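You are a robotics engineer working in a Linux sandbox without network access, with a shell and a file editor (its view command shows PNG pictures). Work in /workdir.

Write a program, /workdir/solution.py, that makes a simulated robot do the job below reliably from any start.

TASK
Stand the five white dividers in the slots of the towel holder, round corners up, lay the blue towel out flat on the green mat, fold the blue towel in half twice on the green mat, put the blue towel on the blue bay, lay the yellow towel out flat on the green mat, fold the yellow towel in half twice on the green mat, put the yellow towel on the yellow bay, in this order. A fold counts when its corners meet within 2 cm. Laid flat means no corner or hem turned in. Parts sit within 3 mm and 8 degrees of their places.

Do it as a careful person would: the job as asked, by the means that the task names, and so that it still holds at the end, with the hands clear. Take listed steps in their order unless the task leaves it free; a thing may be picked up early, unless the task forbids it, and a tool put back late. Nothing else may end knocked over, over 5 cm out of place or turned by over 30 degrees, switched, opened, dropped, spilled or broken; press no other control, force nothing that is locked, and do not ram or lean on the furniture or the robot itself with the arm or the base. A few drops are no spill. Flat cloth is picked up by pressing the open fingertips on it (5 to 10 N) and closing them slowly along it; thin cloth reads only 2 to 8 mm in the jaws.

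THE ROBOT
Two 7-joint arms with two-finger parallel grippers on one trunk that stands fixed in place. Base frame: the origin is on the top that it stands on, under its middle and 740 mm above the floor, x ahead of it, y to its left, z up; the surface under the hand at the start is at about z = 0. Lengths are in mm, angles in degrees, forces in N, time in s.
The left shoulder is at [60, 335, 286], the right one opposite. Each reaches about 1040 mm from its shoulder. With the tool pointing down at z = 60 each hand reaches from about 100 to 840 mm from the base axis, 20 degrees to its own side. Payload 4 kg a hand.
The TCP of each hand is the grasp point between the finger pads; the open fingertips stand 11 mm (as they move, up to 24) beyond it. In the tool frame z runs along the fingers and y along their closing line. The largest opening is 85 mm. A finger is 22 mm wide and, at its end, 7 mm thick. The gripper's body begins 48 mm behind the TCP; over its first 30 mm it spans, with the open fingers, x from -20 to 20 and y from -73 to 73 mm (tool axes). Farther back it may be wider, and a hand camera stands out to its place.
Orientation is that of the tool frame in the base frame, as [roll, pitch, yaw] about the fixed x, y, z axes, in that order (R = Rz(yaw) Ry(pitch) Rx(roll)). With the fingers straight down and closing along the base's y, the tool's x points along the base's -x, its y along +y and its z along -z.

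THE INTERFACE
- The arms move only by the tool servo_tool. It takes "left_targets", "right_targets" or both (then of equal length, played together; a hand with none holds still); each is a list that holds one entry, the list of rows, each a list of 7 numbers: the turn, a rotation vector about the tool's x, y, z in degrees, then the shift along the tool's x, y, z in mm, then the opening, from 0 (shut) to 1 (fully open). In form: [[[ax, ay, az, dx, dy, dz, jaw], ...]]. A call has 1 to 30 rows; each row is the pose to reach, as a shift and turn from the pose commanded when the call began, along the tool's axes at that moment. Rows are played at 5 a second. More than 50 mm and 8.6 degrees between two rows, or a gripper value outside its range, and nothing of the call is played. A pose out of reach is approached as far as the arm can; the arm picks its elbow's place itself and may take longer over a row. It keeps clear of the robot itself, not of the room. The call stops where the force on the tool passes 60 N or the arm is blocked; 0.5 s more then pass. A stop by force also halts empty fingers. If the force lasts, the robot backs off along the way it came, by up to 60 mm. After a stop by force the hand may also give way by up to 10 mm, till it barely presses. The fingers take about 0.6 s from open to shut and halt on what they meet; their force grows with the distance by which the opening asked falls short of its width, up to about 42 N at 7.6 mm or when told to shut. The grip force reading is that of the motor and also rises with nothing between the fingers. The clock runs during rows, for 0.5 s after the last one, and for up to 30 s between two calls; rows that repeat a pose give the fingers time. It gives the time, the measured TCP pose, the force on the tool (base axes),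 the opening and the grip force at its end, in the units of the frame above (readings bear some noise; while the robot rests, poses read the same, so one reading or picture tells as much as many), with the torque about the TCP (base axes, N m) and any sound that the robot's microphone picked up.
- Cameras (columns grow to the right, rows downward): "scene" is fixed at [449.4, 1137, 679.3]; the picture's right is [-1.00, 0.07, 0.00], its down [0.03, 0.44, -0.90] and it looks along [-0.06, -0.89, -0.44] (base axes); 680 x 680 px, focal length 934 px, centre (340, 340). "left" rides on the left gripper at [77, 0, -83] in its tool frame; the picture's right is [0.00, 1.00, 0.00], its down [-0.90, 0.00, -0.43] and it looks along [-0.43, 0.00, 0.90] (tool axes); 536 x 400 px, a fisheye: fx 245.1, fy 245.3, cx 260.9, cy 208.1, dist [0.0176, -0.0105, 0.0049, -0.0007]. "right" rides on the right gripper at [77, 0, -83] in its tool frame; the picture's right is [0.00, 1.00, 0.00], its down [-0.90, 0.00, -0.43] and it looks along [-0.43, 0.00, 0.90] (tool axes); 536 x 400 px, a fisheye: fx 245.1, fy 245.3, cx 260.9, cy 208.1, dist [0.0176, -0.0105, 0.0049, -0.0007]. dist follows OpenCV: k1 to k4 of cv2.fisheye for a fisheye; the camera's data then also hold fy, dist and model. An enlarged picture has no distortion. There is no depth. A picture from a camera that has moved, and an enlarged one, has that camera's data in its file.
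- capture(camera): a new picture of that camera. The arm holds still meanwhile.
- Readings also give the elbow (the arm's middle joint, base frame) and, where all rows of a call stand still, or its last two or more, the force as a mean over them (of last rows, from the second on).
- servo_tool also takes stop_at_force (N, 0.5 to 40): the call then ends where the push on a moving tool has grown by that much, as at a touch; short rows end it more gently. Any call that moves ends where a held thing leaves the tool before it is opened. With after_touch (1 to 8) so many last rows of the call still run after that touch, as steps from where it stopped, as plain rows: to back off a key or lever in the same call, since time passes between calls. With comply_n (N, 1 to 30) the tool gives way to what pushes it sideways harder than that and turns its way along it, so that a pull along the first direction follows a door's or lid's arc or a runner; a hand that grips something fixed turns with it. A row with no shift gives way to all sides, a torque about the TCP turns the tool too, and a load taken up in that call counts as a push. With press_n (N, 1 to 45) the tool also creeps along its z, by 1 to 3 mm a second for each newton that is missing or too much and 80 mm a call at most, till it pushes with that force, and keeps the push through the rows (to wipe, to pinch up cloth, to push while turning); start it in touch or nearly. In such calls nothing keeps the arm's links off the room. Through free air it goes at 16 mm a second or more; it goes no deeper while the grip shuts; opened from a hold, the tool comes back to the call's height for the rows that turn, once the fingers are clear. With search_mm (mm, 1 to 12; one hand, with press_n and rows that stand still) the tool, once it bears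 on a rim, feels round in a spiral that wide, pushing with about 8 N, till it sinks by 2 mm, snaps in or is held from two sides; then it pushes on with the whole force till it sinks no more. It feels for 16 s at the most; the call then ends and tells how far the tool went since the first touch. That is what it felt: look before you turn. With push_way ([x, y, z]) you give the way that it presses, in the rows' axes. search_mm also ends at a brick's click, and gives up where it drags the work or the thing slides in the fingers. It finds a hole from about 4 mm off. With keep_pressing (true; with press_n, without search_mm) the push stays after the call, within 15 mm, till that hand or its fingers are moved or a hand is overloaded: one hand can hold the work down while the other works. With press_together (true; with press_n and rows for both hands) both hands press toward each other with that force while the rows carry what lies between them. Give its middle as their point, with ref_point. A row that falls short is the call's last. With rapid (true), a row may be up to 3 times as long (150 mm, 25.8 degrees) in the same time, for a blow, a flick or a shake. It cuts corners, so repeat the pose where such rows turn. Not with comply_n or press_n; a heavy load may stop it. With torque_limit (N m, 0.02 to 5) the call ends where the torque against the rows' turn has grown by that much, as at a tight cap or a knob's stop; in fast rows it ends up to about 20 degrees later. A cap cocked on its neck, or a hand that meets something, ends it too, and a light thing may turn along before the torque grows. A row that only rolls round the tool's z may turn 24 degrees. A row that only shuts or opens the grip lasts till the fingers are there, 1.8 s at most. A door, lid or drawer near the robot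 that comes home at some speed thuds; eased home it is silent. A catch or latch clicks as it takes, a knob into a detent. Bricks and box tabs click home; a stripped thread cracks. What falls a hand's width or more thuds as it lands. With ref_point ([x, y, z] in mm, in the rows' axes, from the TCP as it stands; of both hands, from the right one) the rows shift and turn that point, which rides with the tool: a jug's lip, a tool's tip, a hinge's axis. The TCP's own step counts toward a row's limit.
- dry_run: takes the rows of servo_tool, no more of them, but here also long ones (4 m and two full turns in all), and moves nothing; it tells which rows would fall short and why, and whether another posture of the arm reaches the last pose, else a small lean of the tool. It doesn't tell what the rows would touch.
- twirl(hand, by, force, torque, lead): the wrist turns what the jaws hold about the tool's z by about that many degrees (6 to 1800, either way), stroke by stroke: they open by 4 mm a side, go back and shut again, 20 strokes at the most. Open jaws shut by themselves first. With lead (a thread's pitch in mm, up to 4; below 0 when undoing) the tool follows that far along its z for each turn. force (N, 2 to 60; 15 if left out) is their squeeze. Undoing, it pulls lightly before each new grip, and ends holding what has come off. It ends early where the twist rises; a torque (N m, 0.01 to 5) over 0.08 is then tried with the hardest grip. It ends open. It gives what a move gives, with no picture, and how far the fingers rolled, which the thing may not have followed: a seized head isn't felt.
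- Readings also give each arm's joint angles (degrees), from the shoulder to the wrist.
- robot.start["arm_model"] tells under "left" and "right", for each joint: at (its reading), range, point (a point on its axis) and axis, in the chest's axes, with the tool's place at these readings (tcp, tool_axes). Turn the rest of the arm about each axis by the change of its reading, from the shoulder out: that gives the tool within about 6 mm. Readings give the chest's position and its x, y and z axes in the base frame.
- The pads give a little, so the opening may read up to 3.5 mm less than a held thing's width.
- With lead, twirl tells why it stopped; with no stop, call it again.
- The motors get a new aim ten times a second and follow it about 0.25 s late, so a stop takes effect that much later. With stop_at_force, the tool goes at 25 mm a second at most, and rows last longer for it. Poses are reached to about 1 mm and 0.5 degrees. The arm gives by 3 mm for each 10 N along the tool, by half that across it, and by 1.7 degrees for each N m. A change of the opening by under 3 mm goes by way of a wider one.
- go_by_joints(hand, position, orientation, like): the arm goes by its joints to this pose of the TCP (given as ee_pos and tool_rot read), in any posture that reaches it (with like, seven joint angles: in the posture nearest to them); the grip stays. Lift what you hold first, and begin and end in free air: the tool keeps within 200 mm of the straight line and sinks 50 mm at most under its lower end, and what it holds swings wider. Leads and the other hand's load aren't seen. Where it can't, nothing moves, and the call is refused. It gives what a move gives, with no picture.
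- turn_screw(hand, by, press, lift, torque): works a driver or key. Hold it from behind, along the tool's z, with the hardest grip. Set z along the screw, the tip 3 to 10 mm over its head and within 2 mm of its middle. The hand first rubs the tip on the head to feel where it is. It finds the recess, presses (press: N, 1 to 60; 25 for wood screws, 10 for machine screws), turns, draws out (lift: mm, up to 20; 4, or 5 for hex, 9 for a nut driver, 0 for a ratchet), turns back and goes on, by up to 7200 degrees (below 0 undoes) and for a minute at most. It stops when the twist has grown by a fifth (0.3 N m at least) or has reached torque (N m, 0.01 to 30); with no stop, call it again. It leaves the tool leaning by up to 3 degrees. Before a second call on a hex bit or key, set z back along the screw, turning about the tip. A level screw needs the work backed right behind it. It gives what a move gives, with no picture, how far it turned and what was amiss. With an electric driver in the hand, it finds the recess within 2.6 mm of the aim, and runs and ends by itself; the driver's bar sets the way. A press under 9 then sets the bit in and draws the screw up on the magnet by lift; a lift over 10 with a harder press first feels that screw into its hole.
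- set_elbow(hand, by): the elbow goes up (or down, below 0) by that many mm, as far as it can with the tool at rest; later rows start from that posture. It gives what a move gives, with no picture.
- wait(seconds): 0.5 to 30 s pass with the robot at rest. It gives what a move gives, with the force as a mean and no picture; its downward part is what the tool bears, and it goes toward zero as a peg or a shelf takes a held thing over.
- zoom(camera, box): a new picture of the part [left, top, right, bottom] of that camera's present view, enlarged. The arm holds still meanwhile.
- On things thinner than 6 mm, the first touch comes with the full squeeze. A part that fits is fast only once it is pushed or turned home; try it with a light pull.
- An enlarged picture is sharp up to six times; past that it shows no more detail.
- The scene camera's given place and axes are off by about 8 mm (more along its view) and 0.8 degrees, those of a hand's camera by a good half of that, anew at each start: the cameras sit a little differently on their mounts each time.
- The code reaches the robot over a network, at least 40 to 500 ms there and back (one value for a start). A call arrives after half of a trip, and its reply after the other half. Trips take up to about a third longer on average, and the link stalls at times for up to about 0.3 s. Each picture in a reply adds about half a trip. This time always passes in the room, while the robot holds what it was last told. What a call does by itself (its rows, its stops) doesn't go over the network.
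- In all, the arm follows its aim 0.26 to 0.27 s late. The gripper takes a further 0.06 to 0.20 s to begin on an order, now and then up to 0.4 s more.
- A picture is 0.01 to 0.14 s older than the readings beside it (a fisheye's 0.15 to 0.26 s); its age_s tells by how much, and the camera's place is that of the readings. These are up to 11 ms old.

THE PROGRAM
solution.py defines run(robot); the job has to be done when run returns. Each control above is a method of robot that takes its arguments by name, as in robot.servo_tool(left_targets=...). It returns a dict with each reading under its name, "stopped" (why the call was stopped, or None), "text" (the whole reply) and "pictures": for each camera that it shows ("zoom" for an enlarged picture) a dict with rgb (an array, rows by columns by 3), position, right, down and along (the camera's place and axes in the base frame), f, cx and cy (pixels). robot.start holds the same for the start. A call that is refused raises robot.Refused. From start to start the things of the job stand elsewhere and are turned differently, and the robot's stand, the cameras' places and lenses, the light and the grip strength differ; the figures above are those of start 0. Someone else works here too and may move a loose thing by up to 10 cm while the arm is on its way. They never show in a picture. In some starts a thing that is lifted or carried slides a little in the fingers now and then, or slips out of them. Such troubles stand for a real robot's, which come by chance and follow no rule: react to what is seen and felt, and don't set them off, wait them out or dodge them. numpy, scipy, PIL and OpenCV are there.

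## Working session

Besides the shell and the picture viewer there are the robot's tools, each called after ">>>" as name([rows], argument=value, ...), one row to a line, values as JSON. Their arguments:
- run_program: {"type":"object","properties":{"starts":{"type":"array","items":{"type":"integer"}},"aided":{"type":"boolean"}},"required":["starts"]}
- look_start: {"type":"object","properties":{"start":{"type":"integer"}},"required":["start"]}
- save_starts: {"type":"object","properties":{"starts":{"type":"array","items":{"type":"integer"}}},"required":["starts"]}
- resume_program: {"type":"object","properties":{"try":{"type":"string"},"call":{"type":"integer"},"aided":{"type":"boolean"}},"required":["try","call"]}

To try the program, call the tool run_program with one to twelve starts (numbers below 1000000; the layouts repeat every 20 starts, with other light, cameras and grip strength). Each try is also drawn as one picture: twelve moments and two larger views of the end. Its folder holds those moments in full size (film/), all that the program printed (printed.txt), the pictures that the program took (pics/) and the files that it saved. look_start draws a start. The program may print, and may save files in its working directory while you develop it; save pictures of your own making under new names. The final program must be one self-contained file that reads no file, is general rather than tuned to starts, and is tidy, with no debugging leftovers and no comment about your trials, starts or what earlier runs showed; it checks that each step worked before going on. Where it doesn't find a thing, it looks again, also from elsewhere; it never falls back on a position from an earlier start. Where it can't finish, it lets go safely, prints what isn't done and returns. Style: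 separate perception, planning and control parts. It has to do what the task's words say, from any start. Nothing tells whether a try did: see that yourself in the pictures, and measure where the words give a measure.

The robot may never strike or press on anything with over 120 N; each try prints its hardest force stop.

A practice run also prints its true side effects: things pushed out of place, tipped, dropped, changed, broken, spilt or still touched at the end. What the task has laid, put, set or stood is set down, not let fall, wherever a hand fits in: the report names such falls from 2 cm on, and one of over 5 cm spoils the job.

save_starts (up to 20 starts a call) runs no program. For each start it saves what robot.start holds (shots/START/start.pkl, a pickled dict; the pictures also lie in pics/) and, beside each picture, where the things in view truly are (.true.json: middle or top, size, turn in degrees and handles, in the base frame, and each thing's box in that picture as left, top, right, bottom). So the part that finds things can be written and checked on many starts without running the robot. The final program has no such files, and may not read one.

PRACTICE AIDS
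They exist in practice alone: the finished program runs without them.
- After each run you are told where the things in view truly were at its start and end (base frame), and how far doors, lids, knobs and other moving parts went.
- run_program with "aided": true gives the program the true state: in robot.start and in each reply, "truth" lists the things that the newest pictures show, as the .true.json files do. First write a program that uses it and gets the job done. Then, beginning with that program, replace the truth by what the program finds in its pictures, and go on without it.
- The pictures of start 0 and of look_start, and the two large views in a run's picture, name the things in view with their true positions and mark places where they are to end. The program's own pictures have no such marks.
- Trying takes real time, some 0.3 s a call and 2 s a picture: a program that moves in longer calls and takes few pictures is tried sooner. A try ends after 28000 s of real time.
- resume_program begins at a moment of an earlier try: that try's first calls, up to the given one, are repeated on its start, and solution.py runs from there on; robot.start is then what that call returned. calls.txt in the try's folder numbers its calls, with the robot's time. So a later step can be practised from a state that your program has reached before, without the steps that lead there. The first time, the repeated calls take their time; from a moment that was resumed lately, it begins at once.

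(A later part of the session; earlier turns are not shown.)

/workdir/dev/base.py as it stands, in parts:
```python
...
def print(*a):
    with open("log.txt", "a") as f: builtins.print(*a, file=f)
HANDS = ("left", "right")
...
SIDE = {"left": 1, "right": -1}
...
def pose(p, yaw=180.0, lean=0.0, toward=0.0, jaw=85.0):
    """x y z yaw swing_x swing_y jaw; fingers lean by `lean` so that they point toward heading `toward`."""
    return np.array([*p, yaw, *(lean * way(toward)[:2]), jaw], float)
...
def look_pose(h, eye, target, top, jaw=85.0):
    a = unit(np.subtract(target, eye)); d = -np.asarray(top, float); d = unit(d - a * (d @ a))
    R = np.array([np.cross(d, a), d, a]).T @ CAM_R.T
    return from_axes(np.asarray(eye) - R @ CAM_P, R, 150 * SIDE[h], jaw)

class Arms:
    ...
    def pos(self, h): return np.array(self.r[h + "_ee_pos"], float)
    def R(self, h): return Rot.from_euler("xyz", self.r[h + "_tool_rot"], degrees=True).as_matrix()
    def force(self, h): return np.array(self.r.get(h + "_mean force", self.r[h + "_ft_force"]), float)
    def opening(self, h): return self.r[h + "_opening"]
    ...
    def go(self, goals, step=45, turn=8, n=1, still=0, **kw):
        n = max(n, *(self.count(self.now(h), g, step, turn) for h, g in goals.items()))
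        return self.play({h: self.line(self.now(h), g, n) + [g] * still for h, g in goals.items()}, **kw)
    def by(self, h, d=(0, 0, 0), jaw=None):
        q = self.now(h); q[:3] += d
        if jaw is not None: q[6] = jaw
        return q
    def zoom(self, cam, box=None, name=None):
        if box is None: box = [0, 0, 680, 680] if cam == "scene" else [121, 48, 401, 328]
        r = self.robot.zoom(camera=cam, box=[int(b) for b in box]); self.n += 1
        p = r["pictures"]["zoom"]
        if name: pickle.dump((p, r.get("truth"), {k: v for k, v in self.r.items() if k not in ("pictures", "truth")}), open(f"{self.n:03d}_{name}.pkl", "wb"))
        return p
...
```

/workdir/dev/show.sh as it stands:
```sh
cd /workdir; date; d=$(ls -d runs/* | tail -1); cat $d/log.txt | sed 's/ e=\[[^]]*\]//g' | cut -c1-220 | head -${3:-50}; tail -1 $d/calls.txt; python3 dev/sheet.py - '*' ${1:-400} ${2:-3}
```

View /workdir/pics/sheet.jpg

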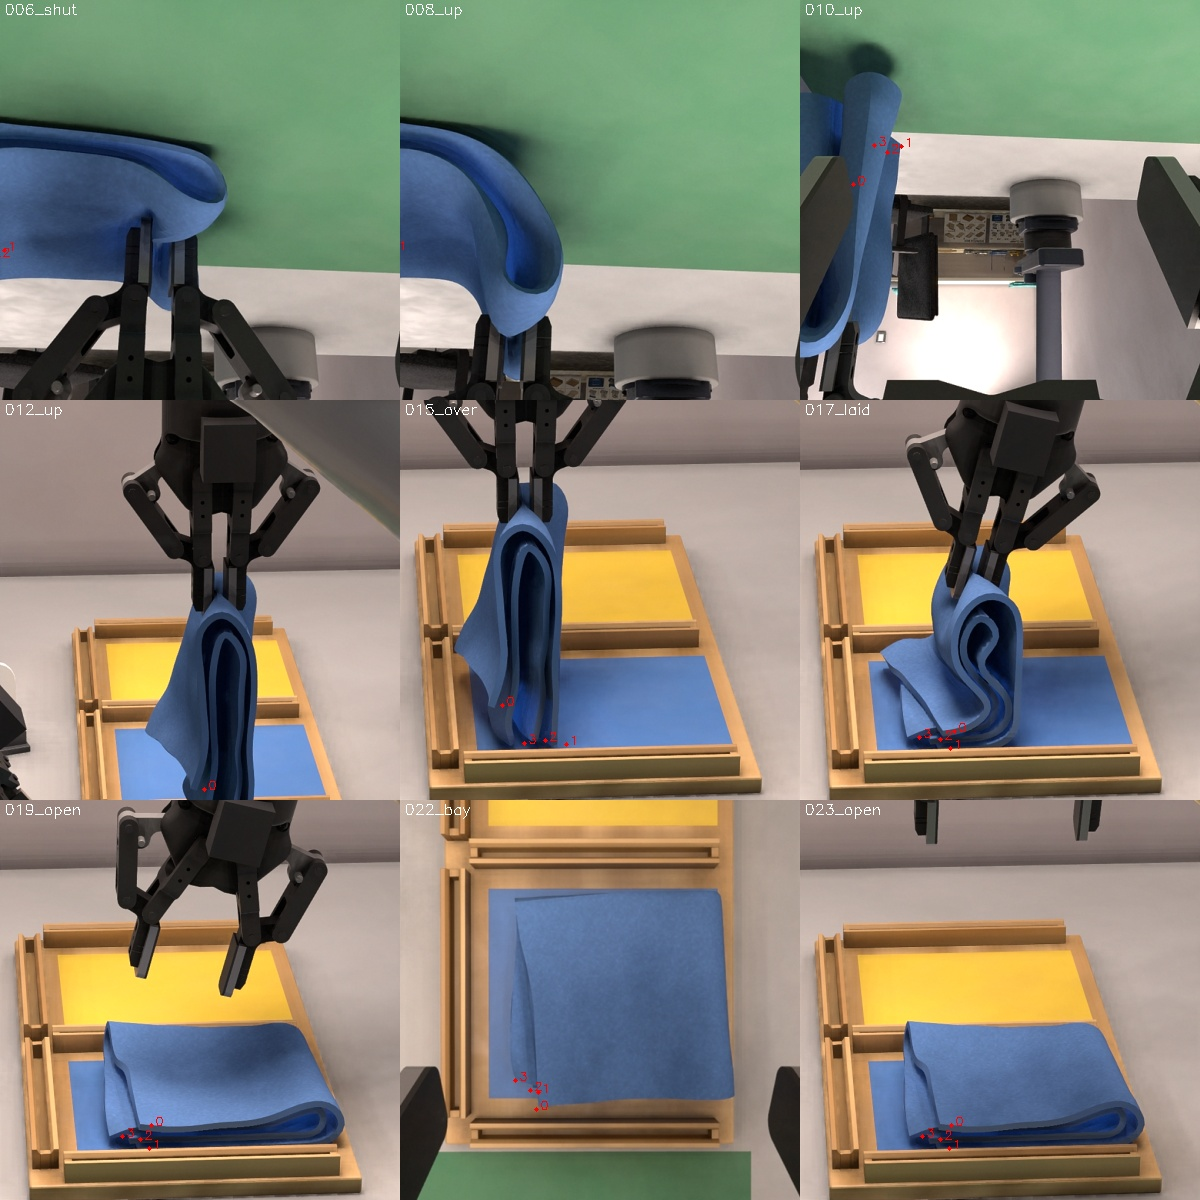

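```bash
cd /workdir && cat dev/base.py > solution.py; cat >> solution.py <<'EOF'

def run(robot):
    A = Arms(robot)
    t0=time.time()
    def things(n): return [t for t in A.r["truth"] if t["name"]==n]
    D0=things("white divider")
    A.go({"left": pose([400,380,330],90), "right": pose([400,-380,330],-90)})
    for h in HANDS:
        s=SIDE[h]
        for eye,top in [([365,60+s*60,420],[0,-s,0]),([365,60+s*180,380],[0,-s,0]),([420,60,420],[1,0,0]),([300,60+s*30,420],[1,0,0]),([365,60,420],[0,s,0])]:
            A.go({h: look_pose(h,eye,[365,60,0],top)}, still=3)
            A.zoom(h,None,"cal_"+h)
        if h=="left":
            A.go({h: look_pose(h,[400,330,380],[380,330,0],[0,1,0])}, still=3); A.zoom(h,None,"towels")
            A.go({h: pose([400,380,330],180)})
    h="right"
    A.go({h: look_pose(h,[420,-335,400],[420,-335,0],[1,0,0])}, still=3); A.zoom(h,None,"both")
    A.go({h: look_pose(h,[575,-335,380],[575,-335,0],[1,0,0])}, still=3); A.zoom(h,[161,108,361,308],"stand")
    A.go({h: look_pose(h,[408,-335,220],[380,-335,0],[1,0,0])}, still=3); A.zoom(h,[221,140,301,220],"slot")
    slots=[(305,-531,0),(408,-433,90),(305,-335,0),(408,-237,90),(305,-139,0)]
    def rel(msg):
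        D=things("white divider")
        if not D: print(msg,"none"); return
        d=min(D,key=lambda d:np.linalg.norm(d["centre"]-A.pos(h)))
        print(A.n,msg,"tcp",A.pos(h),"rel",A.R(h).T@(d["centre"]-A.pos(h)),d["centre"],d["yaw"],d["tilt"],d["foot_top_z"],"o",A.opening(h),"F",A.force(h),A.r[h+"_moment"])
    for k,(x,y,yaw) in enumerate(slots):
        A.r=robot.wait(seconds=0.5)
        D=[d for d in things("white divider") if d["centre"][0]>440 and d["tilt"]<10]
        if not D: D=[D0[k]]
        d=min(D,key=lambda d:d["centre"][1]); c=d["centre"]; ya=(d["yaw"]+90)%180-90-180
        A.go({h: pose([c[0],c[1],150],ya,jaw=26)}, still=3); A.zoom(h,[141,38,381,278],"pre%d"%k)
        A.go({h: pose([c[0],c[1],78],ya,jaw=26)}, step=15, still=1); rel("down")
        A.go({h: A.by(h,jaw=0)}, n=3, still=2); rel("shut")
        A.zoom(h,[181,38,341,198],"shut%d"%k)
        A.go({h: A.by(h,[0,0,110])}, step=20); rel("up")
        A.go({h: pose([x,y,190],yaw-180,jaw=0)}, step=35); rel("over")
        A.go({h: pose([x,y,108],yaw-180,jaw=0)}, step=20, still=2)
        A.go({h: pose([x,y,104],yaw-180,jaw=0)}, step=20, still=2); rel("low")
        A.zoom(h,[181,38,341,198],"low%d"%k)
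        A.go({h: pose([x,y,78],yaw-180,jaw=0)}, step=3, stop_at_force=6); rel("in")
        A.go({h: A.by(h,jaw=26)}, n=3, still=1)
        A.go({h: A.by(h,[0,0,70])}, step=25); rel("left")
        A.zoom(h,[71,18,451,398],"after%d"%k)
    print(time.time()-t0)
EOF
```

```text
(no output)
```

>>> run_program(starts=[1,2,3,4,5,6,7,8], aided=true)

```text
start 1: the program ran to its end; ended at 190 s after 105 calls; force stops 0; side effects: none; picture: runs/011_start1/film.png
truly, at the start (base frame, mm): white divider middle [578.0, -422.0, 44.0], turned -9.0 degrees; white divider middle [584.0, -380.0, 44.0], turned -9.0 degrees; white divider middle [591.0, -339.0, 44.0], turned -9.0 degrees; white divider middle [598.0, -297.0, 44.0], turned -9.0 degrees; white divider middle [605.0, -256.0, 44.0], turned -9.0 degrees; blue towel middle [281.0, 348.0, 23.0], its own corners [[221.0, 386.0, 3.0], [297.0, 330.0, 4.0], [364.0, 234.0, 12.0], [226.0, 411.0, 38.0]], 27% lying open; green mat top [365.0, 60.0, 0.0], turned -90.0 degrees; blue bay top [305.0, -237.0, 12.0], turned -90.0 degrees; yellow towel middle [481.0, 348.0, 23.0], its own corners [[421.0, 386.0, 3.0], [497.0, 330.0, 4.0], [566.0, 236.0, 12.0], [426.0, 409.0, 37.0]], 27% lying open; yellow bay top [305.0, -433.0, 12.0], turned -90.0 degrees; wooden towel holder middle [315.0, -335.0, 13.0], turned -90.0 degrees; divider stand middle [591.0, -339.0, 9.0], turned -9.0 degrees
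truly, at the end (base frame, mm): white divider middle [305.0, -530.0, 55.0], turned 0.0 degrees; white divider middle [409.0, -434.0, 50.0], turned 90.0 degrees; white divider middle [305.0, -335.0, 55.0], turned 0.0 degrees; white divider middle [408.0, -237.0, 50.0], turned 90.0 degrees; white divider middle [306.0, -140.0, 55.0], turned 0.0 degrees; blue towel middle [281.0, 348.0, 23.0], its own corners [[221.0, 386.0, 3.0], [297.0, 330.0, 4.0], [364.0, 234.0, 12.0], [226.0, 411.0, 38.0]], 27% lying open; green mat top [365.0, 60.0, 0.0], turned -90.0 degrees; blue bay top [305.0, -238.0, 12.0], turned -90.0 degrees; yellow towel middle [481.0, 348.0, 23.0], its own corners [[421.0, 386.0, 3.0], [497.0, 330.0, 4.0], [566.0, 236.0, 12.0], [426.0, 409.0, 37.0]], 27% lying open; yellow bay top [305.0, -433.0, 12.0], turned -90.0 degrees; wooden towel holder middle [315.0, -335.0, 13.0], turned -90.0 degrees; divider stand middle [591.0, -339.0, 9.0], turned -9.0 degrees

start 2: the program ran to its end; ended at 157 s after 105 calls; force stops 0; side effects: none; picture: runs/011_start2/film.png
truly, at the start (base frame, mm): white divider middle [542.0, -426.0, 44.0], turned -4.0 degrees; white divider middle [545.0, -384.0, 44.0], turned -4.0 degrees; white divider middle [548.0, -342.0, 44.0], turned -4.0 degrees; white divider middle [551.0, -300.0, 44.0], turned -4.0 degrees; white divider middle [553.0, -258.0, 44.0], turned -4.0 degrees; blue towel middle [281.0, 348.0, 23.0], its own corners [[221.0, 386.0, 3.0], [297.0, 330.0, 4.0], [364.0, 234.0, 12.0], [226.0, 411.0, 38.0]], 27% lying open; green mat top [365.0, 60.0, 0.0], turned -90.0 degrees; blue bay top [305.0, -237.0, 12.0], turned -90.0 degrees; yellow towel middle [481.0, 348.0, 23.0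], its own corners [[421.0, 386.0, 3.0], [497.0, 330.0, 4.0], [566.0, 236.0, 12.0], [426.0, 409.0, 37.0]], 27% lying open; yellow bay top [305.0, -433.0, 12.0], turned -90.0 degrees; divider stand middle [548.0, -342.0, 9.0], turned -4.0 degrees; wooden towel holder middle [315.0, -335.0, 13.0], turned -90.0 degrees
truly, at the end (base frame, mm): white divider middle [304.0, -530.0, 55.0], turned 0.0 degrees; white divider middle [408.0, -433.0, 50.0], turned 90.0 degrees; white divider middle [312.0, -335.0, 50.0], turned 0.0 degrees; white divider middle [408.0, -238.0, 50.0], turned 90.0 degrees; white divider middle [307.0, -140.0, 55.0], turned 0.0 degrees; blue towel middle [281.0, 348.0, 23.0], its own corners [[221.0, 386.0, 3.0], [297.0, 330.0, 4.0], [364.0, 234.0, 12.0], [226.0, 411.0, 38.0]], 27% lying open; green mat top [365.0, 60.0, 0.0], turned -90.0 degrees; blue bay top [305.0, -238.0, 12.0], turned -90.0 degrees; yellow towel middle [481.0, 348.0, 23.0], its own corners [[421.0, 386.0, 3.0], [497.0, 330.0, 4.0], [566.0, 236.0, 12.0], [426.0, 409.0, 37.0]], 27% lying open; yellow bay top [305.0, -433.0, 12.0], turned -90.0 degrees; wooden towel holder middle [315.0, -335.0, 13.0], turned -90.0 degrees; divider stand middle [548.0, -342.0, 9.0], turned -4.0 degrees

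start 3: the program ran to its end; ended at 178 s after 105 calls; force stops 0; side effects: none; picture: runs/011_start3/film.png
truly, at the start (base frame, mm): white divider middle [599.0, -400.0, 44.0], turned -1.0 degrees; white divider middle [600.0, -358.0, 44.0], turned -1.0 degrees; white divider middle [600.0, -316.0, 44.0], turned -1.0 degrees; white divider middle [601.0, -274.0, 44.0], turned -1.0 degrees; white divider middle [602.0, -232.0, 44.0], turned -1.0 degrees; blue towel middle [281.0, 348.0, 23.0], its own corners [[221.0, 386.0, 3.0], [297.0, 330.0, 4.0], [364.0, 234.0, 12.0], [226.0, 411.0, 38.0]], 27% lying open; green mat top [365.0, 60.0, 0.0], turned -90.0 degrees; blue bay top [305.0, -237.0, 12.0], turned -90.0 degrees; yellow towel middle [481.0, 348.0, 23.0], its own corners [[421.0, 386.0, 3.0], [497.0, 330.0, 4.0], [566.0, 236.0, 12.0], [426.0, 409.0, 37.0]], 27% lying open; yellow bay top [305.0, -433.0, 12.0], turned -90.0 degrees; divider stand middle [600.0, -316.0, 9.0], turned -1.0 degrees; wooden towel holder middle [315.0, -335.0, 13.0], turned -90.0 degrees
truly, at the end (base frame, mm): white divider middle [305.0, -530.0, 55.0], turned 0.0 degrees; white divider middle [408.0, -433.0, 50.0], turned 90.0 degrees; white divider middle [304.0, -335.0, 55.0], turned 0.0 degrees; white divider middle [306.0, -140.0, 55.0], turned 0.0 degrees; white divider middle [602.0, -232.0, 44.0], turned -1.0 degrees; blue towel middle [281.0, 348.0, 23.0], its own corners [[221.0, 386.0, 3.0], [297.0, 330.0, 4.0], [364.0, 234.0, 12.0], [226.0, 411.0, 38.0]], 27% lying open; green mat top [365.0, 60.0, 0.0], turned -90.0 degrees; blue bay top [305.0, -238.0, 12.0], turned -90.0 degrees; yellow towel middle [481.0, 348.0, 23.0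], its own corners [[421.0, 386.0, 3.0], [497.0, 330.0, 4.0], [566.0, 236.0, 12.0], [426.0, 409.0, 37.0]], 27% lying open; yellow bay top [305.0, -433.0, 12.0], turned -90.0 degrees; wooden towel holder middle [315.0, -335.0, 13.0], turned -90.0 degrees; divider stand middle [600.0, -316.0, 9.0], turned -1.0 degrees

start 4: the program ran to its end; ended at 183 s after 105 calls; force stops 0; side effects: none; picture: runs/011_start4/film.png
truly, at the start (base frame, mm): white divider middle [559.0, -425.0, 44.0], turned 7.0 degrees; white divider middle [554.0, -383.0, 44.0], turned 7.0 degrees; white divider middle [548.0, -342.0, 44.0], turned 7.0 degrees; white divider middle [543.0, -300.0, 44.0], turned 7.0 degrees; white divider middle [538.0, -258.0, 44.0], turned 7.0 degrees; blue towel middle [281.0, 348.0, 23.0], its own corners [[221.0, 386.0, 3.0], [297.0, 330.0, 4.0], [364.0, 234.0, 12.0], [226.0, 411.0, 38.0]], 27% lying open; green mat top [365.0, 60.0, 0.0], turned -90.0 degrees; blue bay top [305.0, -237.0, 12.0], turned -90.0 degrees; yellow towel middle [481.0, 348.0, 23.0], its own corners [[421.0, 386.0, 3.0], [497.0, 330.0, 4.0], [566.0, 236.0, 12.0], [426.0, 409.0, 37.0]], 27% lying open; yellow bay top [305.0, -433.0, 12.0], turned -90.0 degrees; divider stand middle [548.0, -342.0, 9.0], turned 7.0 degrees; wooden towel holder middle [315.0, -335.0, 13.0], turned -90.0 degrees
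truly, at the end (base frame, mm): white divider middle [304.0, -530.0, 55.0], turned 0.0 degrees; white divider middle [305.0, -335.0, 55.0], turned 0.0 degrees; white divider middle [408.0, -237.0, 50.0], turned 90.0 degrees; white divider middle [307.0, -140.0, 55.0], turned 0.0 degrees; white divider middle [538.0, -258.0, 44.0], turned 7.0 degrees; blue towel middle [281.0, 348.0, 23.0], its own corners [[221.0, 386.0, 3.0], [297.0, 330.0, 4.0], [364.0, 234.0, 12.0], [226.0, 411.0, 38.0]], 27% lying open; green mat top [365.0, 60.0, 0.0], turned -90.0 degrees; blue bay top [305.0, -238.0, 12.0], turned -90.0 degrees; yellow towel middle [481.0, 348.0, 23.0], its own corners [[421.0, 386.0, 3.0], [497.0, 330.0, 4.0], [566.0, 236.0, 12.0], [426.0, 409.0, 37.0]], 27% lying open; yellow bay top [305.0, -433.0, 12.0], turned -90.0 degrees; wooden towel holder middle [315.0, -335.0, 13.0], turned -90.0 degrees; divider stand middle [548.0, -342.0, 9.0], turned 7.0 degrees

start 5: the program ran to its end; ended at 165 s after 105 calls; force stops 0; side effects: none; picture: runs/011_start5/film.png
truly, at the start (base frame, mm): white divider middle [565.0, -410.0, 44.0], turned -21.0 degrees; white divider middle [580.0, -370.0, 44.0], turned -21.0 degrees; white divider middle [595.0, -331.0, 44.0], turned -21.0 degrees; white divider middle [610.0, -292.0, 44.0], turned -21.0 degrees; white divider middle [624.0, -253.0, 44.0], turned -21.0 degrees; blue towel middle [281.0, 348.0, 23.0], its own corners [[221.0, 386.0, 3.0], [297.0, 330.0, 4.0], [364.0, 234.0, 12.0], [226.0, 411.0, 38.0]], 27% lying open; green mat top [365.0, 60.0, 0.0], turned -90.0 degrees; blue bay top [305.0, -237.0, 12.0], turned -90.0 degrees; yellow towel middle [481.0, 348.0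, 23.0], its own corners [[421.0, 386.0, 3.0], [497.0, 330.0, 4.0], [566.0, 236.0, 12.0], [426.0, 409.0, 37.0]], 27% lying open; yellow bay top [305.0, -433.0, 12.0], turned -90.0 degrees; divider stand middle [595.0, -331.0, 9.0], turned -21.0 degrees; wooden towel holder middle [315.0, -335.0, 13.0], turned -90.0 degrees
truly, at the end (base frame, mm): white divider middle [302.0, -531.0, 55.0], turned 0.0 degrees; white divider middle [408.0, -434.0, 50.0], turned 90.0 degrees; white divider middle [305.0, -335.0, 55.0], turned 0.0 degrees; white divider middle [408.0, -237.0, 50.0], turned 90.0 degrees; white divider middle [307.0, -140.0, 55.0], turned 0.0 degrees; blue towel middle [281.0, 348.0, 23.0], its own corners [[221.0, 386.0, 3.0], [297.0, 330.0, 4.0], [364.0, 234.0, 12.0], [226.0, 411.0, 38.0]], 27% lying open; green mat top [365.0, 60.0, 0.0], turned -90.0 degrees; blue bay top [305.0, -238.0, 12.0], turned -90.0 degrees; yellow towel middle [481.0, 348.0, 23.0], its own corners [[421.0, 386.0, 3.0], [497.0, 330.0, 4.0], [566.0, 236.0, 12.0], [426.0, 409.0, 37.0]], 27% lying open; yellow bay top [305.0, -433.0, 12.0], turned -90.0 degrees; wooden towel holder middle [315.0, -335.0, 13.0], turned -90.0 degrees; divider stand middle [595.0, -331.0, 9.0], turned -21.0 degrees

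start 6: the program ran to its end; ended at 159 s after 105 calls; force stops 0; side effects: none; picture: runs/011_start6/film.png
truly, at the start (base frame, mm): white divider middle [557.0, -441.0, 44.0], turned -6.0 degrees; white divider middle [561.0, -399.0, 44.0], turned -6.0 degrees; white divider middle [566.0, -358.0, 44.0], turned -6.0 degrees; white divider middle [570.0, -316.0, 44.0], turned -6.0 degrees; white divider middle [575.0, -274.0, 44.0], turned -6.0 degrees; blue towel middle [281.0, 348.0, 23.0], its own corners [[221.0, 386.0, 3.0], [297.0, 330.0, 4.0], [364.0, 234.0, 12.0], [226.0, 411.0, 38.0]], 27% lying open; green mat top [365.0, 60.0, 0.0], turned -90.0 degrees; blue bay top [305.0, -237.0, 12.0], turned -90.0 degrees; yellow towel middle [481.0, 348.0, 23.0], its own corners [[421.0, 386.0, 3.0], [497.0, 330.0, 4.0], [566.0, 236.0, 12.0], [426.0, 409.0, 37.0]], 27% lying open; yellow bay top [305.0, -433.0, 12.0], turned -90.0 degrees; wooden towel holder middle [315.0, -335.0, 13.0], turned -90.0 degrees; divider stand middle [566.0, -358.0, 9.0], turned -6.0 degrees
truly, at the end (base frame, mm): white divider middle [306.0, -531.0, 55.0], turned 0.0 degrees; white divider middle [408.0, -434.0, 50.0], turned 90.0 degrees; white divider middle [312.0, -335.0, 50.0], turned 0.0 degrees; white divider middle [409.0, -238.0, 50.0], turned 90.0 degrees; white divider middle [305.0, -140.0, 55.0], turned 0.0 degrees; blue towel middle [281.0, 348.0, 23.0], its own corners [[221.0, 386.0, 3.0], [297.0, 330.0, 4.0], [364.0, 234.0, 12.0], [226.0, 411.0, 38.0]], 27% lying open; green mat top [365.0, 60.0, 0.0], turned -90.0 degrees; blue bay top [305.0, -238.0, 12.0], turned -90.0 degrees; yellow towel middle [481.0, 348.0, 23.0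], its own corners [[421.0, 386.0, 3.0], [497.0, 330.0, 4.0], [566.0, 236.0, 12.0], [426.0, 409.0, 37.0]], 27% lying open; yellow bay top [305.0, -433.0, 12.0], turned -90.0 degrees; wooden towel holder middle [315.0, -335.0, 13.0], turned -90.0 degrees; divider stand middle [566.0, -358.0, 9.0], turned -6.0 degrees

start 7: the program ran to its end; ended at 170 s after 105 calls; force stops 0; side effects: none; picture: runs/011_start7/film.png
truly, at the start (base frame, mm): white divider middle [558.0, -388.0, 44.0], turned -11.0 degrees; white divider middle [566.0, -346.0, 44.0], turned -11.0 degrees; white divider middle [574.0, -305.0, 44.0], turned -11.0 degrees; white divider middle [582.0, -264.0, 44.0], turned -11.0 degrees; white divider middle [590.0, -223.0, 44.0], turned -11.0 degrees; blue towel middle [281.0, 348.0, 23.0], its own corners [[221.0, 386.0, 3.0], [297.0, 330.0, 4.0], [364.0, 234.0, 12.0], [226.0, 411.0, 38.0]], 27% lying open; green mat top [365.0, 60.0, 0.0], turned -90.0 degrees; blue bay top [305.0, -237.0, 12.0], turned -90.0 degrees; yellow towel middle [481.0, 348.0, 23.0], its own corners [[421.0, 386.0, 3.0], [497.0, 330.0, 4.0], [566.0, 236.0, 12.0], [426.0, 409.0, 37.0]], 27% lying open; yellow bay top [305.0, -433.0, 12.0], turned -90.0 degrees; divider stand middle [574.0, -305.0, 9.0], turned -11.0 degrees; wooden towel holder middle [315.0, -335.0, 13.0], turned -90.0 degrees
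truly, at the end (base frame, mm): white divider middle [306.0, -530.0, 55.0], turned 0.0 degrees; white divider middle [408.0, -433.0, 50.0], turned 90.0 degrees; white divider middle [306.0, -335.0, 55.0], turned 0.0 degrees; white divider middle [408.0, -237.0, 50.0], turned 90.0 degrees; white divider middle [306.0, -140.0, 55.0], turned 0.0 degrees; blue towel middle [281.0, 348.0, 23.0], its own corners [[221.0, 386.0, 3.0], [297.0, 330.0, 4.0], [364.0, 234.0, 12.0], [226.0, 411.0, 38.0]], 27% lying open; green mat top [365.0, 60.0, 0.0], turned -90.0 degrees; blue bay top [305.0, -237.0, 12.0], turned -90.0 degrees; yellow towel middle [481.0, 348.0, 23.0], its own corners [[421.0, 386.0, 3.0], [497.0, 330.0, 4.0], [566.0, 236.0, 12.0], [426.0, 409.0, 37.0]], 27% lying open; yellow bay top [305.0, -432.0, 12.0], turned -90.0 degrees; wooden towel holder middle [315.0, -335.0, 13.0], turned -90.0 degrees; divider stand middle [574.0, -305.0, 9.0], turned -11.0 degrees

start 8: the program ran to its end; ended at 161 s after 105 calls; force stops 0; side effects: none; picture: runs/011_start8/film.png
truly, at the start (base frame, mm): white divider middle [612.0, -402.0, 44.0], turned 11.0 degrees; white divider middle [604.0, -361.0, 44.0], turned 11.0 degrees; white divider middle [596.0, -320.0, 44.0], turned 11.0 degrees; white divider middle [588.0, -279.0, 44.0], turned 11.0 degrees; white divider middle [580.0, -238.0, 44.0], turned 11.0 degrees; blue towel middle [281.0, 348.0, 23.0], its own corners [[221.0, 386.0, 3.0], [297.0, 330.0, 4.0], [364.0, 234.0, 12.0], [226.0, 411.0, 38.0]], 27% lying open; green mat top [365.0, 60.0, 0.0], turned -90.0 degrees; blue bay top [305.0, -237.0, 12.0], turned -90.0 degrees; yellow towel middle [481.0, 348.0,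 23.0], its own corners [[421.0, 386.0, 3.0], [497.0, 330.0, 4.0], [566.0, 236.0, 12.0], [426.0, 409.0, 37.0]], 27% lying open; yellow bay top [305.0, -433.0, 12.0], turned -90.0 degrees; divider stand middle [596.0, -320.0, 9.0], turned 11.0 degrees; wooden towel holder middle [315.0, -335.0, 13.0], turned -90.0 degrees
truly, at the end (base frame, mm): white divider middle [304.0, -531.0, 55.0], turned 0.0 degrees; white divider middle [408.0, -434.0, 50.0], turned 90.0 degrees; white divider middle [306.0, -336.0, 55.0], turned 0.0 degrees; white divider middle [408.0, -239.0, 50.0], turned 90.0 degrees; white divider middle [306.0, -141.0, 55.0], turned 0.0 degrees; blue towel middle [281.0, 348.0, 23.0], its own corners [[221.0, 386.0, 3.0], [297.0, 330.0, 4.0], [364.0, 234.0, 12.0], [226.0, 411.0, 38.0]], 27% lying open; green mat top [365.0, 60.0, 0.0], turned -90.0 degrees; blue bay top [305.0, -238.0, 12.0], turned -90.0 degrees; yellow towel middle [481.0, 348.0, 23.0], its own corners [[421.0, 386.0, 3.0], [497.0, 330.0, 4.0], [566.0, 236.0, 12.0], [426.0, 409.0, 37.0]], 27% lying open; yellow bay top [305.0, -433.0, 12.0], turned -90.0 degrees; wooden towel holder middle [315.0, -336.0, 13.0], turned -90.0 degrees; divider stand middle [596.0, -320.0, 9.0], turned 11.0 degrees
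```

```bash
cd /workdir; ls runs; tail -qn1 runs/01[1-8]*/log.txt; grep -v "force on the tool changed" runs/011*/log.txt | cut -c1-190 | head -16
```

```text
002_start14
003_start0
004_start0
005_start0
006_start0
007_start0
008_start0
009_start0
010_start0
011_start1
011_start2
011_start3
011_start4
011_start5
011_start6
011_start7
011_start8
129.95564985275269
114.84257006645203
122.37786555290222
126.11569786071777
118.73042511940002
116.44896268844604
121.2942841053009
119.77492260932922
runs/011_start1/log.txt:33 down tcp [ 576.7 -422.4   78.4] rel [ 1.5 -0.7 34.4] [578.0, -422.0, 44.0] -9.0 0 [6.0, 81.0] o 26.4 F [0.4 0.2 0.5] [0.01, -0.04, -0.02]
runs/011_start1/log.txt:34 shut tcp [ 576.9 -422.1   78.6] rel [ 1.3 -0.3 34.6] [578.0, -422.0, 44.0] -9.0 0 [6.0, 81.0] o 6.0 F [-0.2  0.5 -0.2] [0.06, -0.04, -0.01]
runs/011_start1/log.txt:36 up tcp [ 577.4 -421.8  189.6] rel [ 0.8 -0.  35.6] [578.0, -422.0, 154.0] -9.0 0 [117.0, 192.0] o 6.0 F [ 0.4 -0.3 -0.9] [0.02, 0.02, -0.01]
runs/011_start1/log.txt:37 over tcp [ 302.4 -530.8  187.9] rel [ 0.5  0.4 34.9] [303.0, -531.0, 153.0] 0.0 1 [115.0, 191.0] o 6.0 F [-0.8  0.2 -0.9] [0.03, 0.03, -0.04]
runs/011_start1/log.txt:39 low tcp [ 305.2 -531.1  104.2] rel [ 1.  -0.3 35.2] [306.0, -531.0, 69.0] 0.0 0 [31.0, 107.0] o 6.0 F [-0.4  0.2 -1.2] [0.01, 0.03, 0.01]
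runs/011_start1/log.txt:41 in tcp [ 305.7 -530.5   95. ] rel [ 0.5 -0.5 35. ] [306.0, -530.0, 60.0] 0.0 0 [22.0, 98.0] o 6.0 F [ 0.2  0.6 -0.7] [0.04, 0.01, 0.0]
runs/011_start1/log.txt:43 left tcp [ 304.4 -530.5  165.5] rel [  0.6  -0.3 110.5] [305.0, -530.0, 55.0] 0.0 4 [12.0, 98.0] o 25.9 F [-0.8  0.9  0.2] [0.0, -0.01, 0.01]
runs/011_start1/log.txt:47 down tcp [ 585.3 -378.6   77.5] rel [-1.1  1.5 33.5] [584.0, -380.0, 44.0] -9.0 0 [6.0, 81.0] o 25.9 F [-0.2 -0.6  0.5] [0.0, 0.02, -0.03]
runs/011_start1/log.txt:48 shut tcp [ 584.3 -379.1   77.8] rel [-0.3 -0.2 33.8] [584.0, -379.0, 44.0] -9.0 0 [6.0, 81.0] o 5.7 F [ 0.1 -0.2 -0. ] [0.0, -0.05, -0.03]
runs/011_start1/log.txt:50 up tcp [ 585.5 -378.6  188.2] rel [-0.5 -0.4 34.2] [585.0, -378.0, 154.0] -9.0 0 [116.0, 191.0] o 5.7 F [-0.4 -0.1 -1.5] [-0.02, -0.01, -0.01]
runs/011_start1/log.txt:51 over tcp [ 406.2 -433.   189.3] rel [-0.8 -0.3 34.3] [406.0, -434.0, 155.0] 90.0 0 [117.0, 193.0] o 5.7 F [-0.3 -0.1 -1.5] [0.02, 0.0, 0.0]
runs/011_start1/log.txt:53 low tcp [ 407.9 -433.3  103.8] rel [-0.6  0.1 34.8] [408.0, -434.0, 69.0] 90.0 0 [32.0, 107.0] o 5.7 F [ 0.1  0.  -1.1] [-0.02, 0.03, -0.04]
runs/011_start1/log.txt:55 in tcp [ 408.5 -433.2   83.7] rel [-0.8 -0.6 33.7] [408.0, -434.0, 50.0] 90.0 0 [12.0, 87.0] o 5.7 F [ 0.3  0.6 -0.6] [0.04, -0.01, 0.04]
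runs/011_start1/log.txt:57 left tcp [ 408.3 -432.8  154.3] rel [ -1.2   0.2 104.3] [409.0, -434.0, 50.0] 90.0 0 [12.0, 87.0] o 25.9 F [ 0.4 -0.9  0. ] [-0.02, -0.01, 0.03]
runs/011_start1/log.txt:61 down tcp [ 590.  -340.6   77.8] rel [ 0.6 -1.8 33.8] [591.0, -339.0, 44.0] -9.0 0 [6.0, 81.0] o 25.9 F [-0.3 -0.9 -0.2] [-0.02, 0.0, 0.01]
runs/011_start1/log.txt:62 shut tcp [ 590.2 -339.9   77.5] rel [ 0.6  0.1 33.5] [591.0, -340.0, 44.0] -9.0 1 [6.0, 81.0] o 5.8 F [0.1 1.2 0.1] [0.21, -0.05, -0.01]
```

```bash
cd /workdir; grep -h "note" runs/011*/log.txt | grep -v "force on the tool changed"; for s in 3 4; do grep -B1 -A2 "left the tool" runs/011_start$s/log.txt | cut -c1-150; done; for s in 1 2 3 4 5 6 7 8; do echo $s $(grep " low " runs/011_start$s/log.txt | sed 's/.*rel \(\[[^]]*\]\) \[[^]]*\] [^ ]* \([0-9]*\).*/\1 \2/'); done; python3 dev/sheet.py 011_start1 '*both,*stand,*slot,*pre1,*shut1,*low1,*after3,*towels' 450 4
```

```text
  note 78 ['stopped in row 6 (right hand): the held thing left the tool; the commanded pose is now the measured one']
  note 51 ['stopped in row 1 (right hand): the held thing left the tool; the commanded pose is now the measured one']
76 shut tcp [ 599.2 -274.8   77.9] rel [ 1.8  0.1 33.9] [601.0, -275.0, 44.0] -1.0 0 [6.0, 81.0] o 6.1 F [-0.   0.3  0. ] [0.1, 0.02, -0.04]
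  note 78 ['stopped in row 6 (right hand): the held thing left the tool; the commanded pose is now the measured one']
78 up tcp [ 597.9 -274.7  188.5] rel [  4.1  -2.3 144.5] [602.0, -273.0, 44.0] -1.0 1 [6.0, 81.0] o 0.0 F [-0.2 -0.4 -0.9] [0.02, 0.01, 0.02]
79 over tcp [ 407.9 -238.   189.1] rel [ -97.4 -104.   133.7] [304.0, -335.0, 55.0] 0.0 4 [12.0, 98.0] o 0.0 F [-0.7  0.4  1.1] [-0.01, 0.01, -0.01]
50 up tcp [ 555.1 -383.   187.5] rel [ -1.7   1.4 143.5] [554.0, -384.0, 44.0] 7.0 0 [6.0, 81.0] o 0.1 F [-0.1 -0.1 -0.3] [0.01, -0.04, -0.01]
  note 51 ['stopped in row 1 (right hand): the held thing left the tool; the commanded pose is now the measured one']
51 over tcp [ 555.1 -383.8  187.7] rel [ -1.4   0.6 143.7] [554.0, -384.0, 44.0] 7.0 0 [6.0, 81.0] o 0.1 F [-0.1  0.8 -0.9] [-0.03, 0.0, -0.02]
53 low tcp [ 408.2 -433.1  104.3] rel [ -96.9 -104.4   48.9] [304.0, -530.0, 55.0] 0.0 4 [12.0, 98.0] o 0.1 F [-0.1 -0.3 -0.2] [-0.03, -0.04, 0.0]
1 [ 1. -0.3 35.2] 0 [-0.6 0.1 34.8] 0 [ 0.7 0.3 39.8] 1 [ 0.9 0.1 34. ] 0 [-0.2 0.3 35.2] 0
2 [-1.2 0.4 37.4] 0 [-1.9 -0.1 35.1] 0 [-0. -0.1 34.1] 0 [ 0.1 -0.4 33.1] 0 [-0.3 0.2 33.7] 0
3 [-0.5 -0.1 32.5] 0 [ 0.5 0. 35. ] 0 [-0.6 -0.1 40.8] 0 [ -97.5 -104. 48.3] 4 [-0.1 -0.1 34.9] 0
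4 [-1.1 0.3 35.2] 0 [ -96.9 -104.4 48.9] 4 [ 0.4 0. 35.2] 0 [ 0.4 0.3 41.5] 1 [ 1.3 0.1 34.9] 0
5 [-2.6 0.4 34.6] 0 [-0.9 -0.2 34.8] 0 [-1. -0.2 35.4] 0 [ 0.5 0.4 32.7] 0 [ 0.1 0.1 36. ] 0
6 [ 0.7 -0.1 35.5] 1 [-0.7 0.1 34.8] 1 [ 1.3 0.4 35.4] 0 [ 0. -0.2 35.2] 0 [-1.9 0.5 34.6] 0
7 [-0.9 0.1 33.1] 0 [ 2.1 -0.6 34.7] 0 [-1.1 0.4 35. ] 1 [-2.2 0.1 35.7] 0 [-1.2 0.1 34.2] 0
8 [-0. -0.1 36.8] 0 [-0.3 -0.4 35.5] 1 [ 0.4 -0.4 35.6] 0 [-2. -0.6 35.4] 0 [ 0.6 0.4 34.7] 0
```

View /workdir/pics/sheet.jpg

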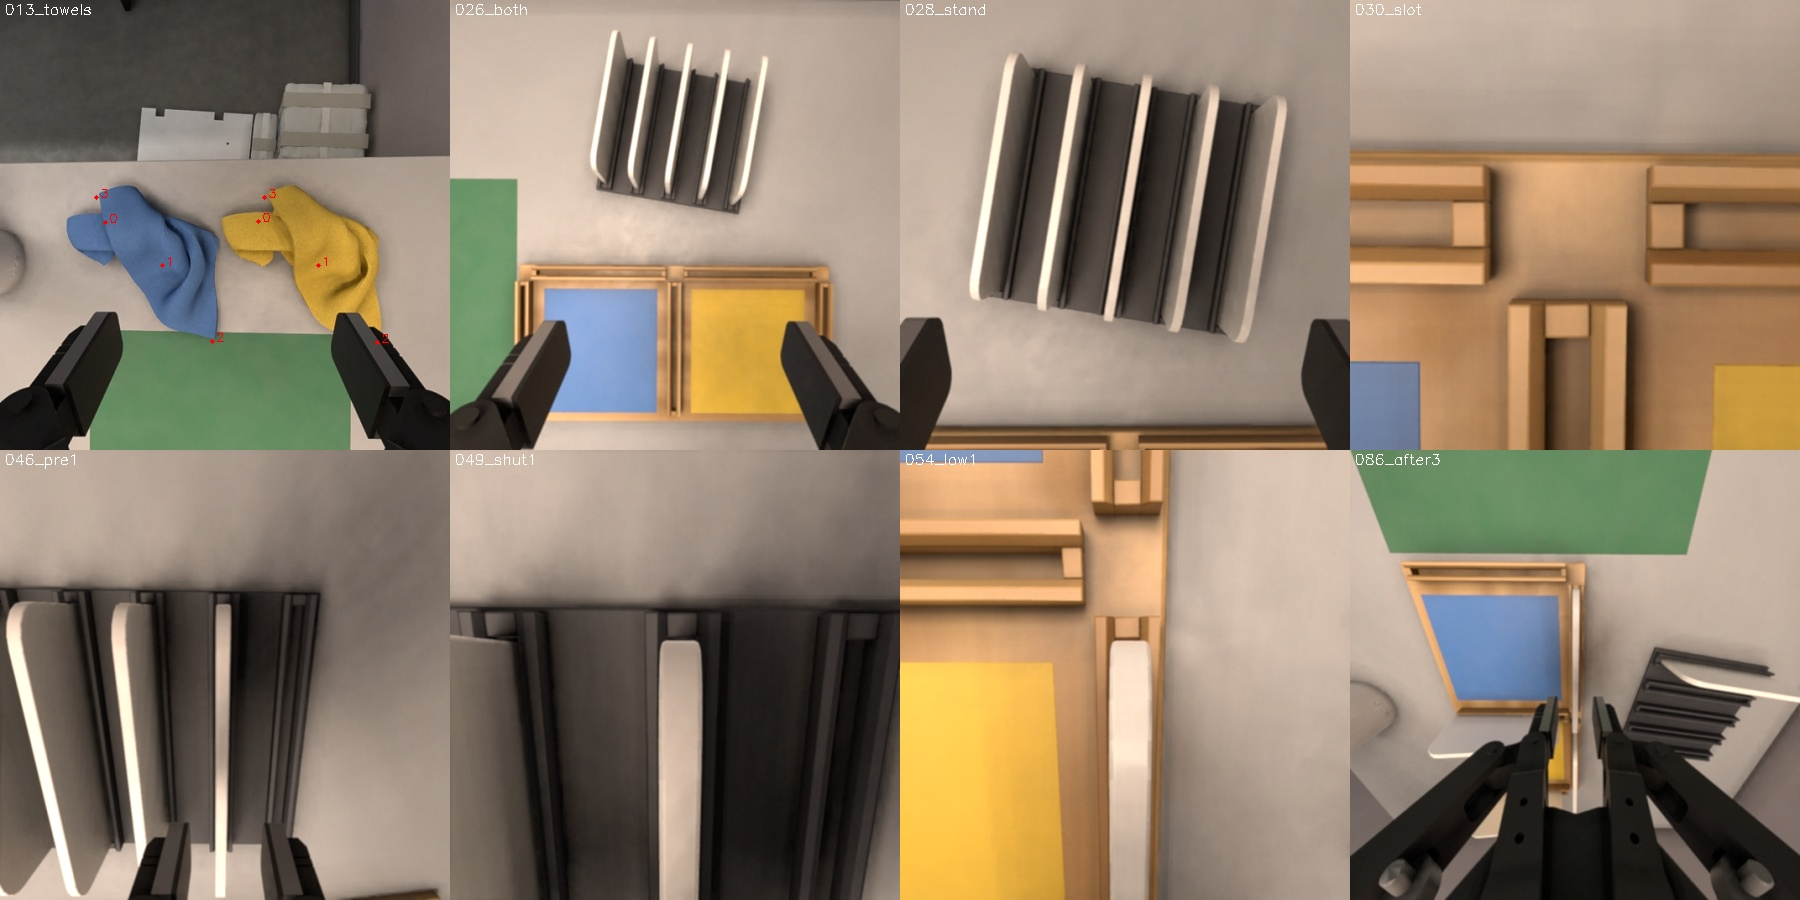

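```bash
cd /workdir; df -h . | tail -1; cat > dev/cal_test.py <<'EOF'
import glob,pickle,numpy as np,cv2,sys
from scipy.optimize import least_squares
from scipy.ndimage import map_coordinates
from scipy.spatial.transform import Rotation as Rot
np.set_printoptions(precision=2,suppress=True,linewidth=200)
def edges(p):
    rgb=p['rgb'].astype(np.float32); s=cv2.GaussianBlur(rgb,(0,0),1.0)
    m=((s[...,1]>1.15*s[...,0])&(s[...,1]>1.15*s[...,2])&(s[...,1]>35)).astype(np.uint8)
    c=max(cv2.findContours(m,cv2.RETR_EXTERNAL,cv2.CHAIN_APPROX_NONE)[0],key=cv2.contourArea)[:,0].astype(float)
    t=np.roll(c,-4,0)-np.roll(c,4,0); t/=np.linalg.norm(t,axis=1)[:,None]+1e-9
    n=np.c_[-t[:,1],t[:,0]]
    k=np.linspace(-4,4,17)
    P=c[:,None]+n[:,None]*k[None,:,None]
    V=np.stack([map_coordinates(rgb[...,i],[P[...,1],P[...,0]],order=1,mode='constant') for i in range(3)],-1)
    a=V[:,:2].mean(1); b=V[:,-2:].mean(1)
    ok=(a[:,1]>1.2*a[:,0])&(b.max(1)<1.25*b.min(1))&(b[:,0]>1.4*a[:,0])
    w=((V-b[:,None])*(a-b)[:,None]).sum(-1)/((a-b)**2+1e-6).sum(-1)[:,None]
    off=np.trapezoid(w,k,axis=1)-4
    return (c+n*off[:,None])[ok][::3]
def hit(p,uv,x,z=0,fs=1):
    R=np.array([p['right'],p['down'],p['along']]).T
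    o=p['position']+R@x[:3]; R=R@Rot.from_rotvec(x[3:6],degrees=True).as_matrix()
    d=np.c_[(uv-[p['cx'],p['cy']])/(p['f']*fs),np.ones(len(uv))]@R.T
    return o+d*((z-o[2])/d[:,2])[:,None]
def fit(P,E,extra=False):
    def res(x):
        q=np.vstack([hit(p,e,x,x[11] if extra else 0,1+x[12]/100 if extra else 1)[:,:2] for p,e in zip(P,E)])-x[6:8]
        c,s=np.cos(np.radians(x[8])),np.sin(np.radians(x[8]))
        q=np.abs(q@np.array([[c,-s],[s,c]]))-x[9:11]/2
        return q.max(1)
    x=np.array([0,0,0,0,0,0,365,60,0,340,360]+[0,0]*extra,float)
    for sc in (5,0.4): r=least_squares(res,x,loss='soft_l1' if sc>1 else 'cauchy',f_scale=sc); x=r.x
    return x,np.median(np.abs(r.fun))
if __name__=='__main__':
  out={}
  for s in range(1,9):
    for h in ('left','right'):
        P=[pickle.load(open(f,'rb'))[0] for f in sorted(glob.glob(f'runs/011_start{s}/*cal_{h}.pkl'))]
        E=[edges(p) for p in P]
        x,r=fit(P,E); out[s,h]=x
        print(s,h,x,'%.2f'%r, fit(P,E,True)[0][11:], fit(P[1:5:3]+P[2:3],E[1:5:3]+E[2:3])[0][:6]-x[:6])
  pickle.dump(out,open('dev/cal011.pkl','wb'))
EOF
python3 dev/cal_test.py;  python3 dev/sheet.py 011_start2 '*cal*' 300 5
```

```text
/dev/vda        252G  1.9G   80G   3% /
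1 left [  0.14   3.82  11.41  -0.02  -0.48   0.1  364.93  60.64  -0.28 330.66 350.22] 0.12 [ 0.37 -0.66] [-0.05 -0.08  6.03 -0.01 -0.   -0.03]
1 right [ -0.71  -1.14  -9.47  -0.25   0.15  -0.44 365.71  61.99   0.16 348.07 368.64] 0.18 [-1.89  0.62] [-0.13 -0.28 -6.46 -0.03  0.02 -0.06]
2 left [ -0.48  -1.63   7.17  -0.66   0.23  -0.13 364.71  59.42   0.35 337.18 357.11] 0.11 [-1.25  0.29] [ 0.06  0.43 31.67  0.04 -0.01 -0.09]
2 right [  1.17  -2.76   1.53   0.27  -0.5   -0.55 366.04  58.66   0.39 338.05 357.98] 0.10 [-0.56  0.06] [-0.04  0.08 -0.25  0.01  0.   -0.11]
3 left [ -2.06   4.03 -18.88  -0.26   0.29  -0.15 365.27  60.69   0.39 351.91 372.79] 0.14 [      -9.26 11403572.12] [-0.09 -0.06  8.48 -0.    0.01  0.04]
3 right [ -1.28   1.43  -0.04  -0.37  -0.28  -0.32 364.53  61.22   0.29 332.55 352.19] 0.13 [-0.66  0.32] [-0.11 -0.28  5.45 -0.04  0.01 -0.1 ]
4 left [ -0.3    1.99  31.66   0.31   0.17  -0.2  364.64  59.81  -0.02 320.22 339.23] 0.14 [-0.92 -0.31] [ 0.03 -0.35 -7.51 -0.05  0.01  0.16]
4 right [  4.3    1.66  20.39  -0.19   0.14  -0.62 364.84  58.38  -0.07 321.29 340.25] 0.11 [   1.15 4906.5 ] [-0.29  0.46 29.86  0.09 -0.02 -0.11]
5 left [ 34.87   9.56 311.84   5.77 -14.69 -13.52 461.8   94.7   18.41 297.16  99.07] 0.00 [-0.89 -9.66] [ -34.54   -9.53 -313.76   -5.89   14.1    14.8 ]
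5 right [ -3.23  -3.43  -2.17  -0.16   0.1   -0.33 364.83  59.23  -0.04 346.16 366.6 ] 0.18 [-0.14 -0.5 ] [ 0.43  0.82 47.19  0.07  0.01  0.34]
6 left [ -3.22  -1.06   5.42  -0.1    0.5   -0.4  364.6   59.26   0.25 333.1  352.68] 0.12 [-0.51  0.18] [ -0.65   0.07 -30.33   0.02   0.04   0.1 ]
6 right [  3.02   4.68  13.64  -0.28   0.23  -0.48 366.29  59.39   0.19 327.72 347.04] 0.12 [ 0.35 -0.62] [ 0.05  0.4  -3.83  0.04  0.01  0.22]
7 left [ -1.    -0.59  -8.65   0.56  -0.4    0.08 365.06  60.2    0.19 341.99 362.22] 0.10 [-0.29 -0.1 ] [ -0.18   0.04 -10.27   0.01   0.02   0.05]
7 right [  2.4    0.23  11.88   0.21  -0.07  -0.34 366.21  60.98   0.17 336.07 355.99] 0.12 [-0.44 -0.08] [ 0.05 -0.12 -6.59 -0.01  0.    0.13]
8 left [  5.13  -1.69  22.48  -0.46   0.51  -0.96 365.61  59.86   0.6  322.12 341.05] 0.11 [-0.79  0.13] [-0.31  0.2   7.88  0.02  0.03 -0.07]
8 right [  2.08  -1.28  10.08  -0.09   0.39  -0.11 365.99  60.91   0.   331.7  351.19] 0.13 [-0.99  0.4 ] [-0.39  0.2  25.4   0.    0.03  0.17]
```

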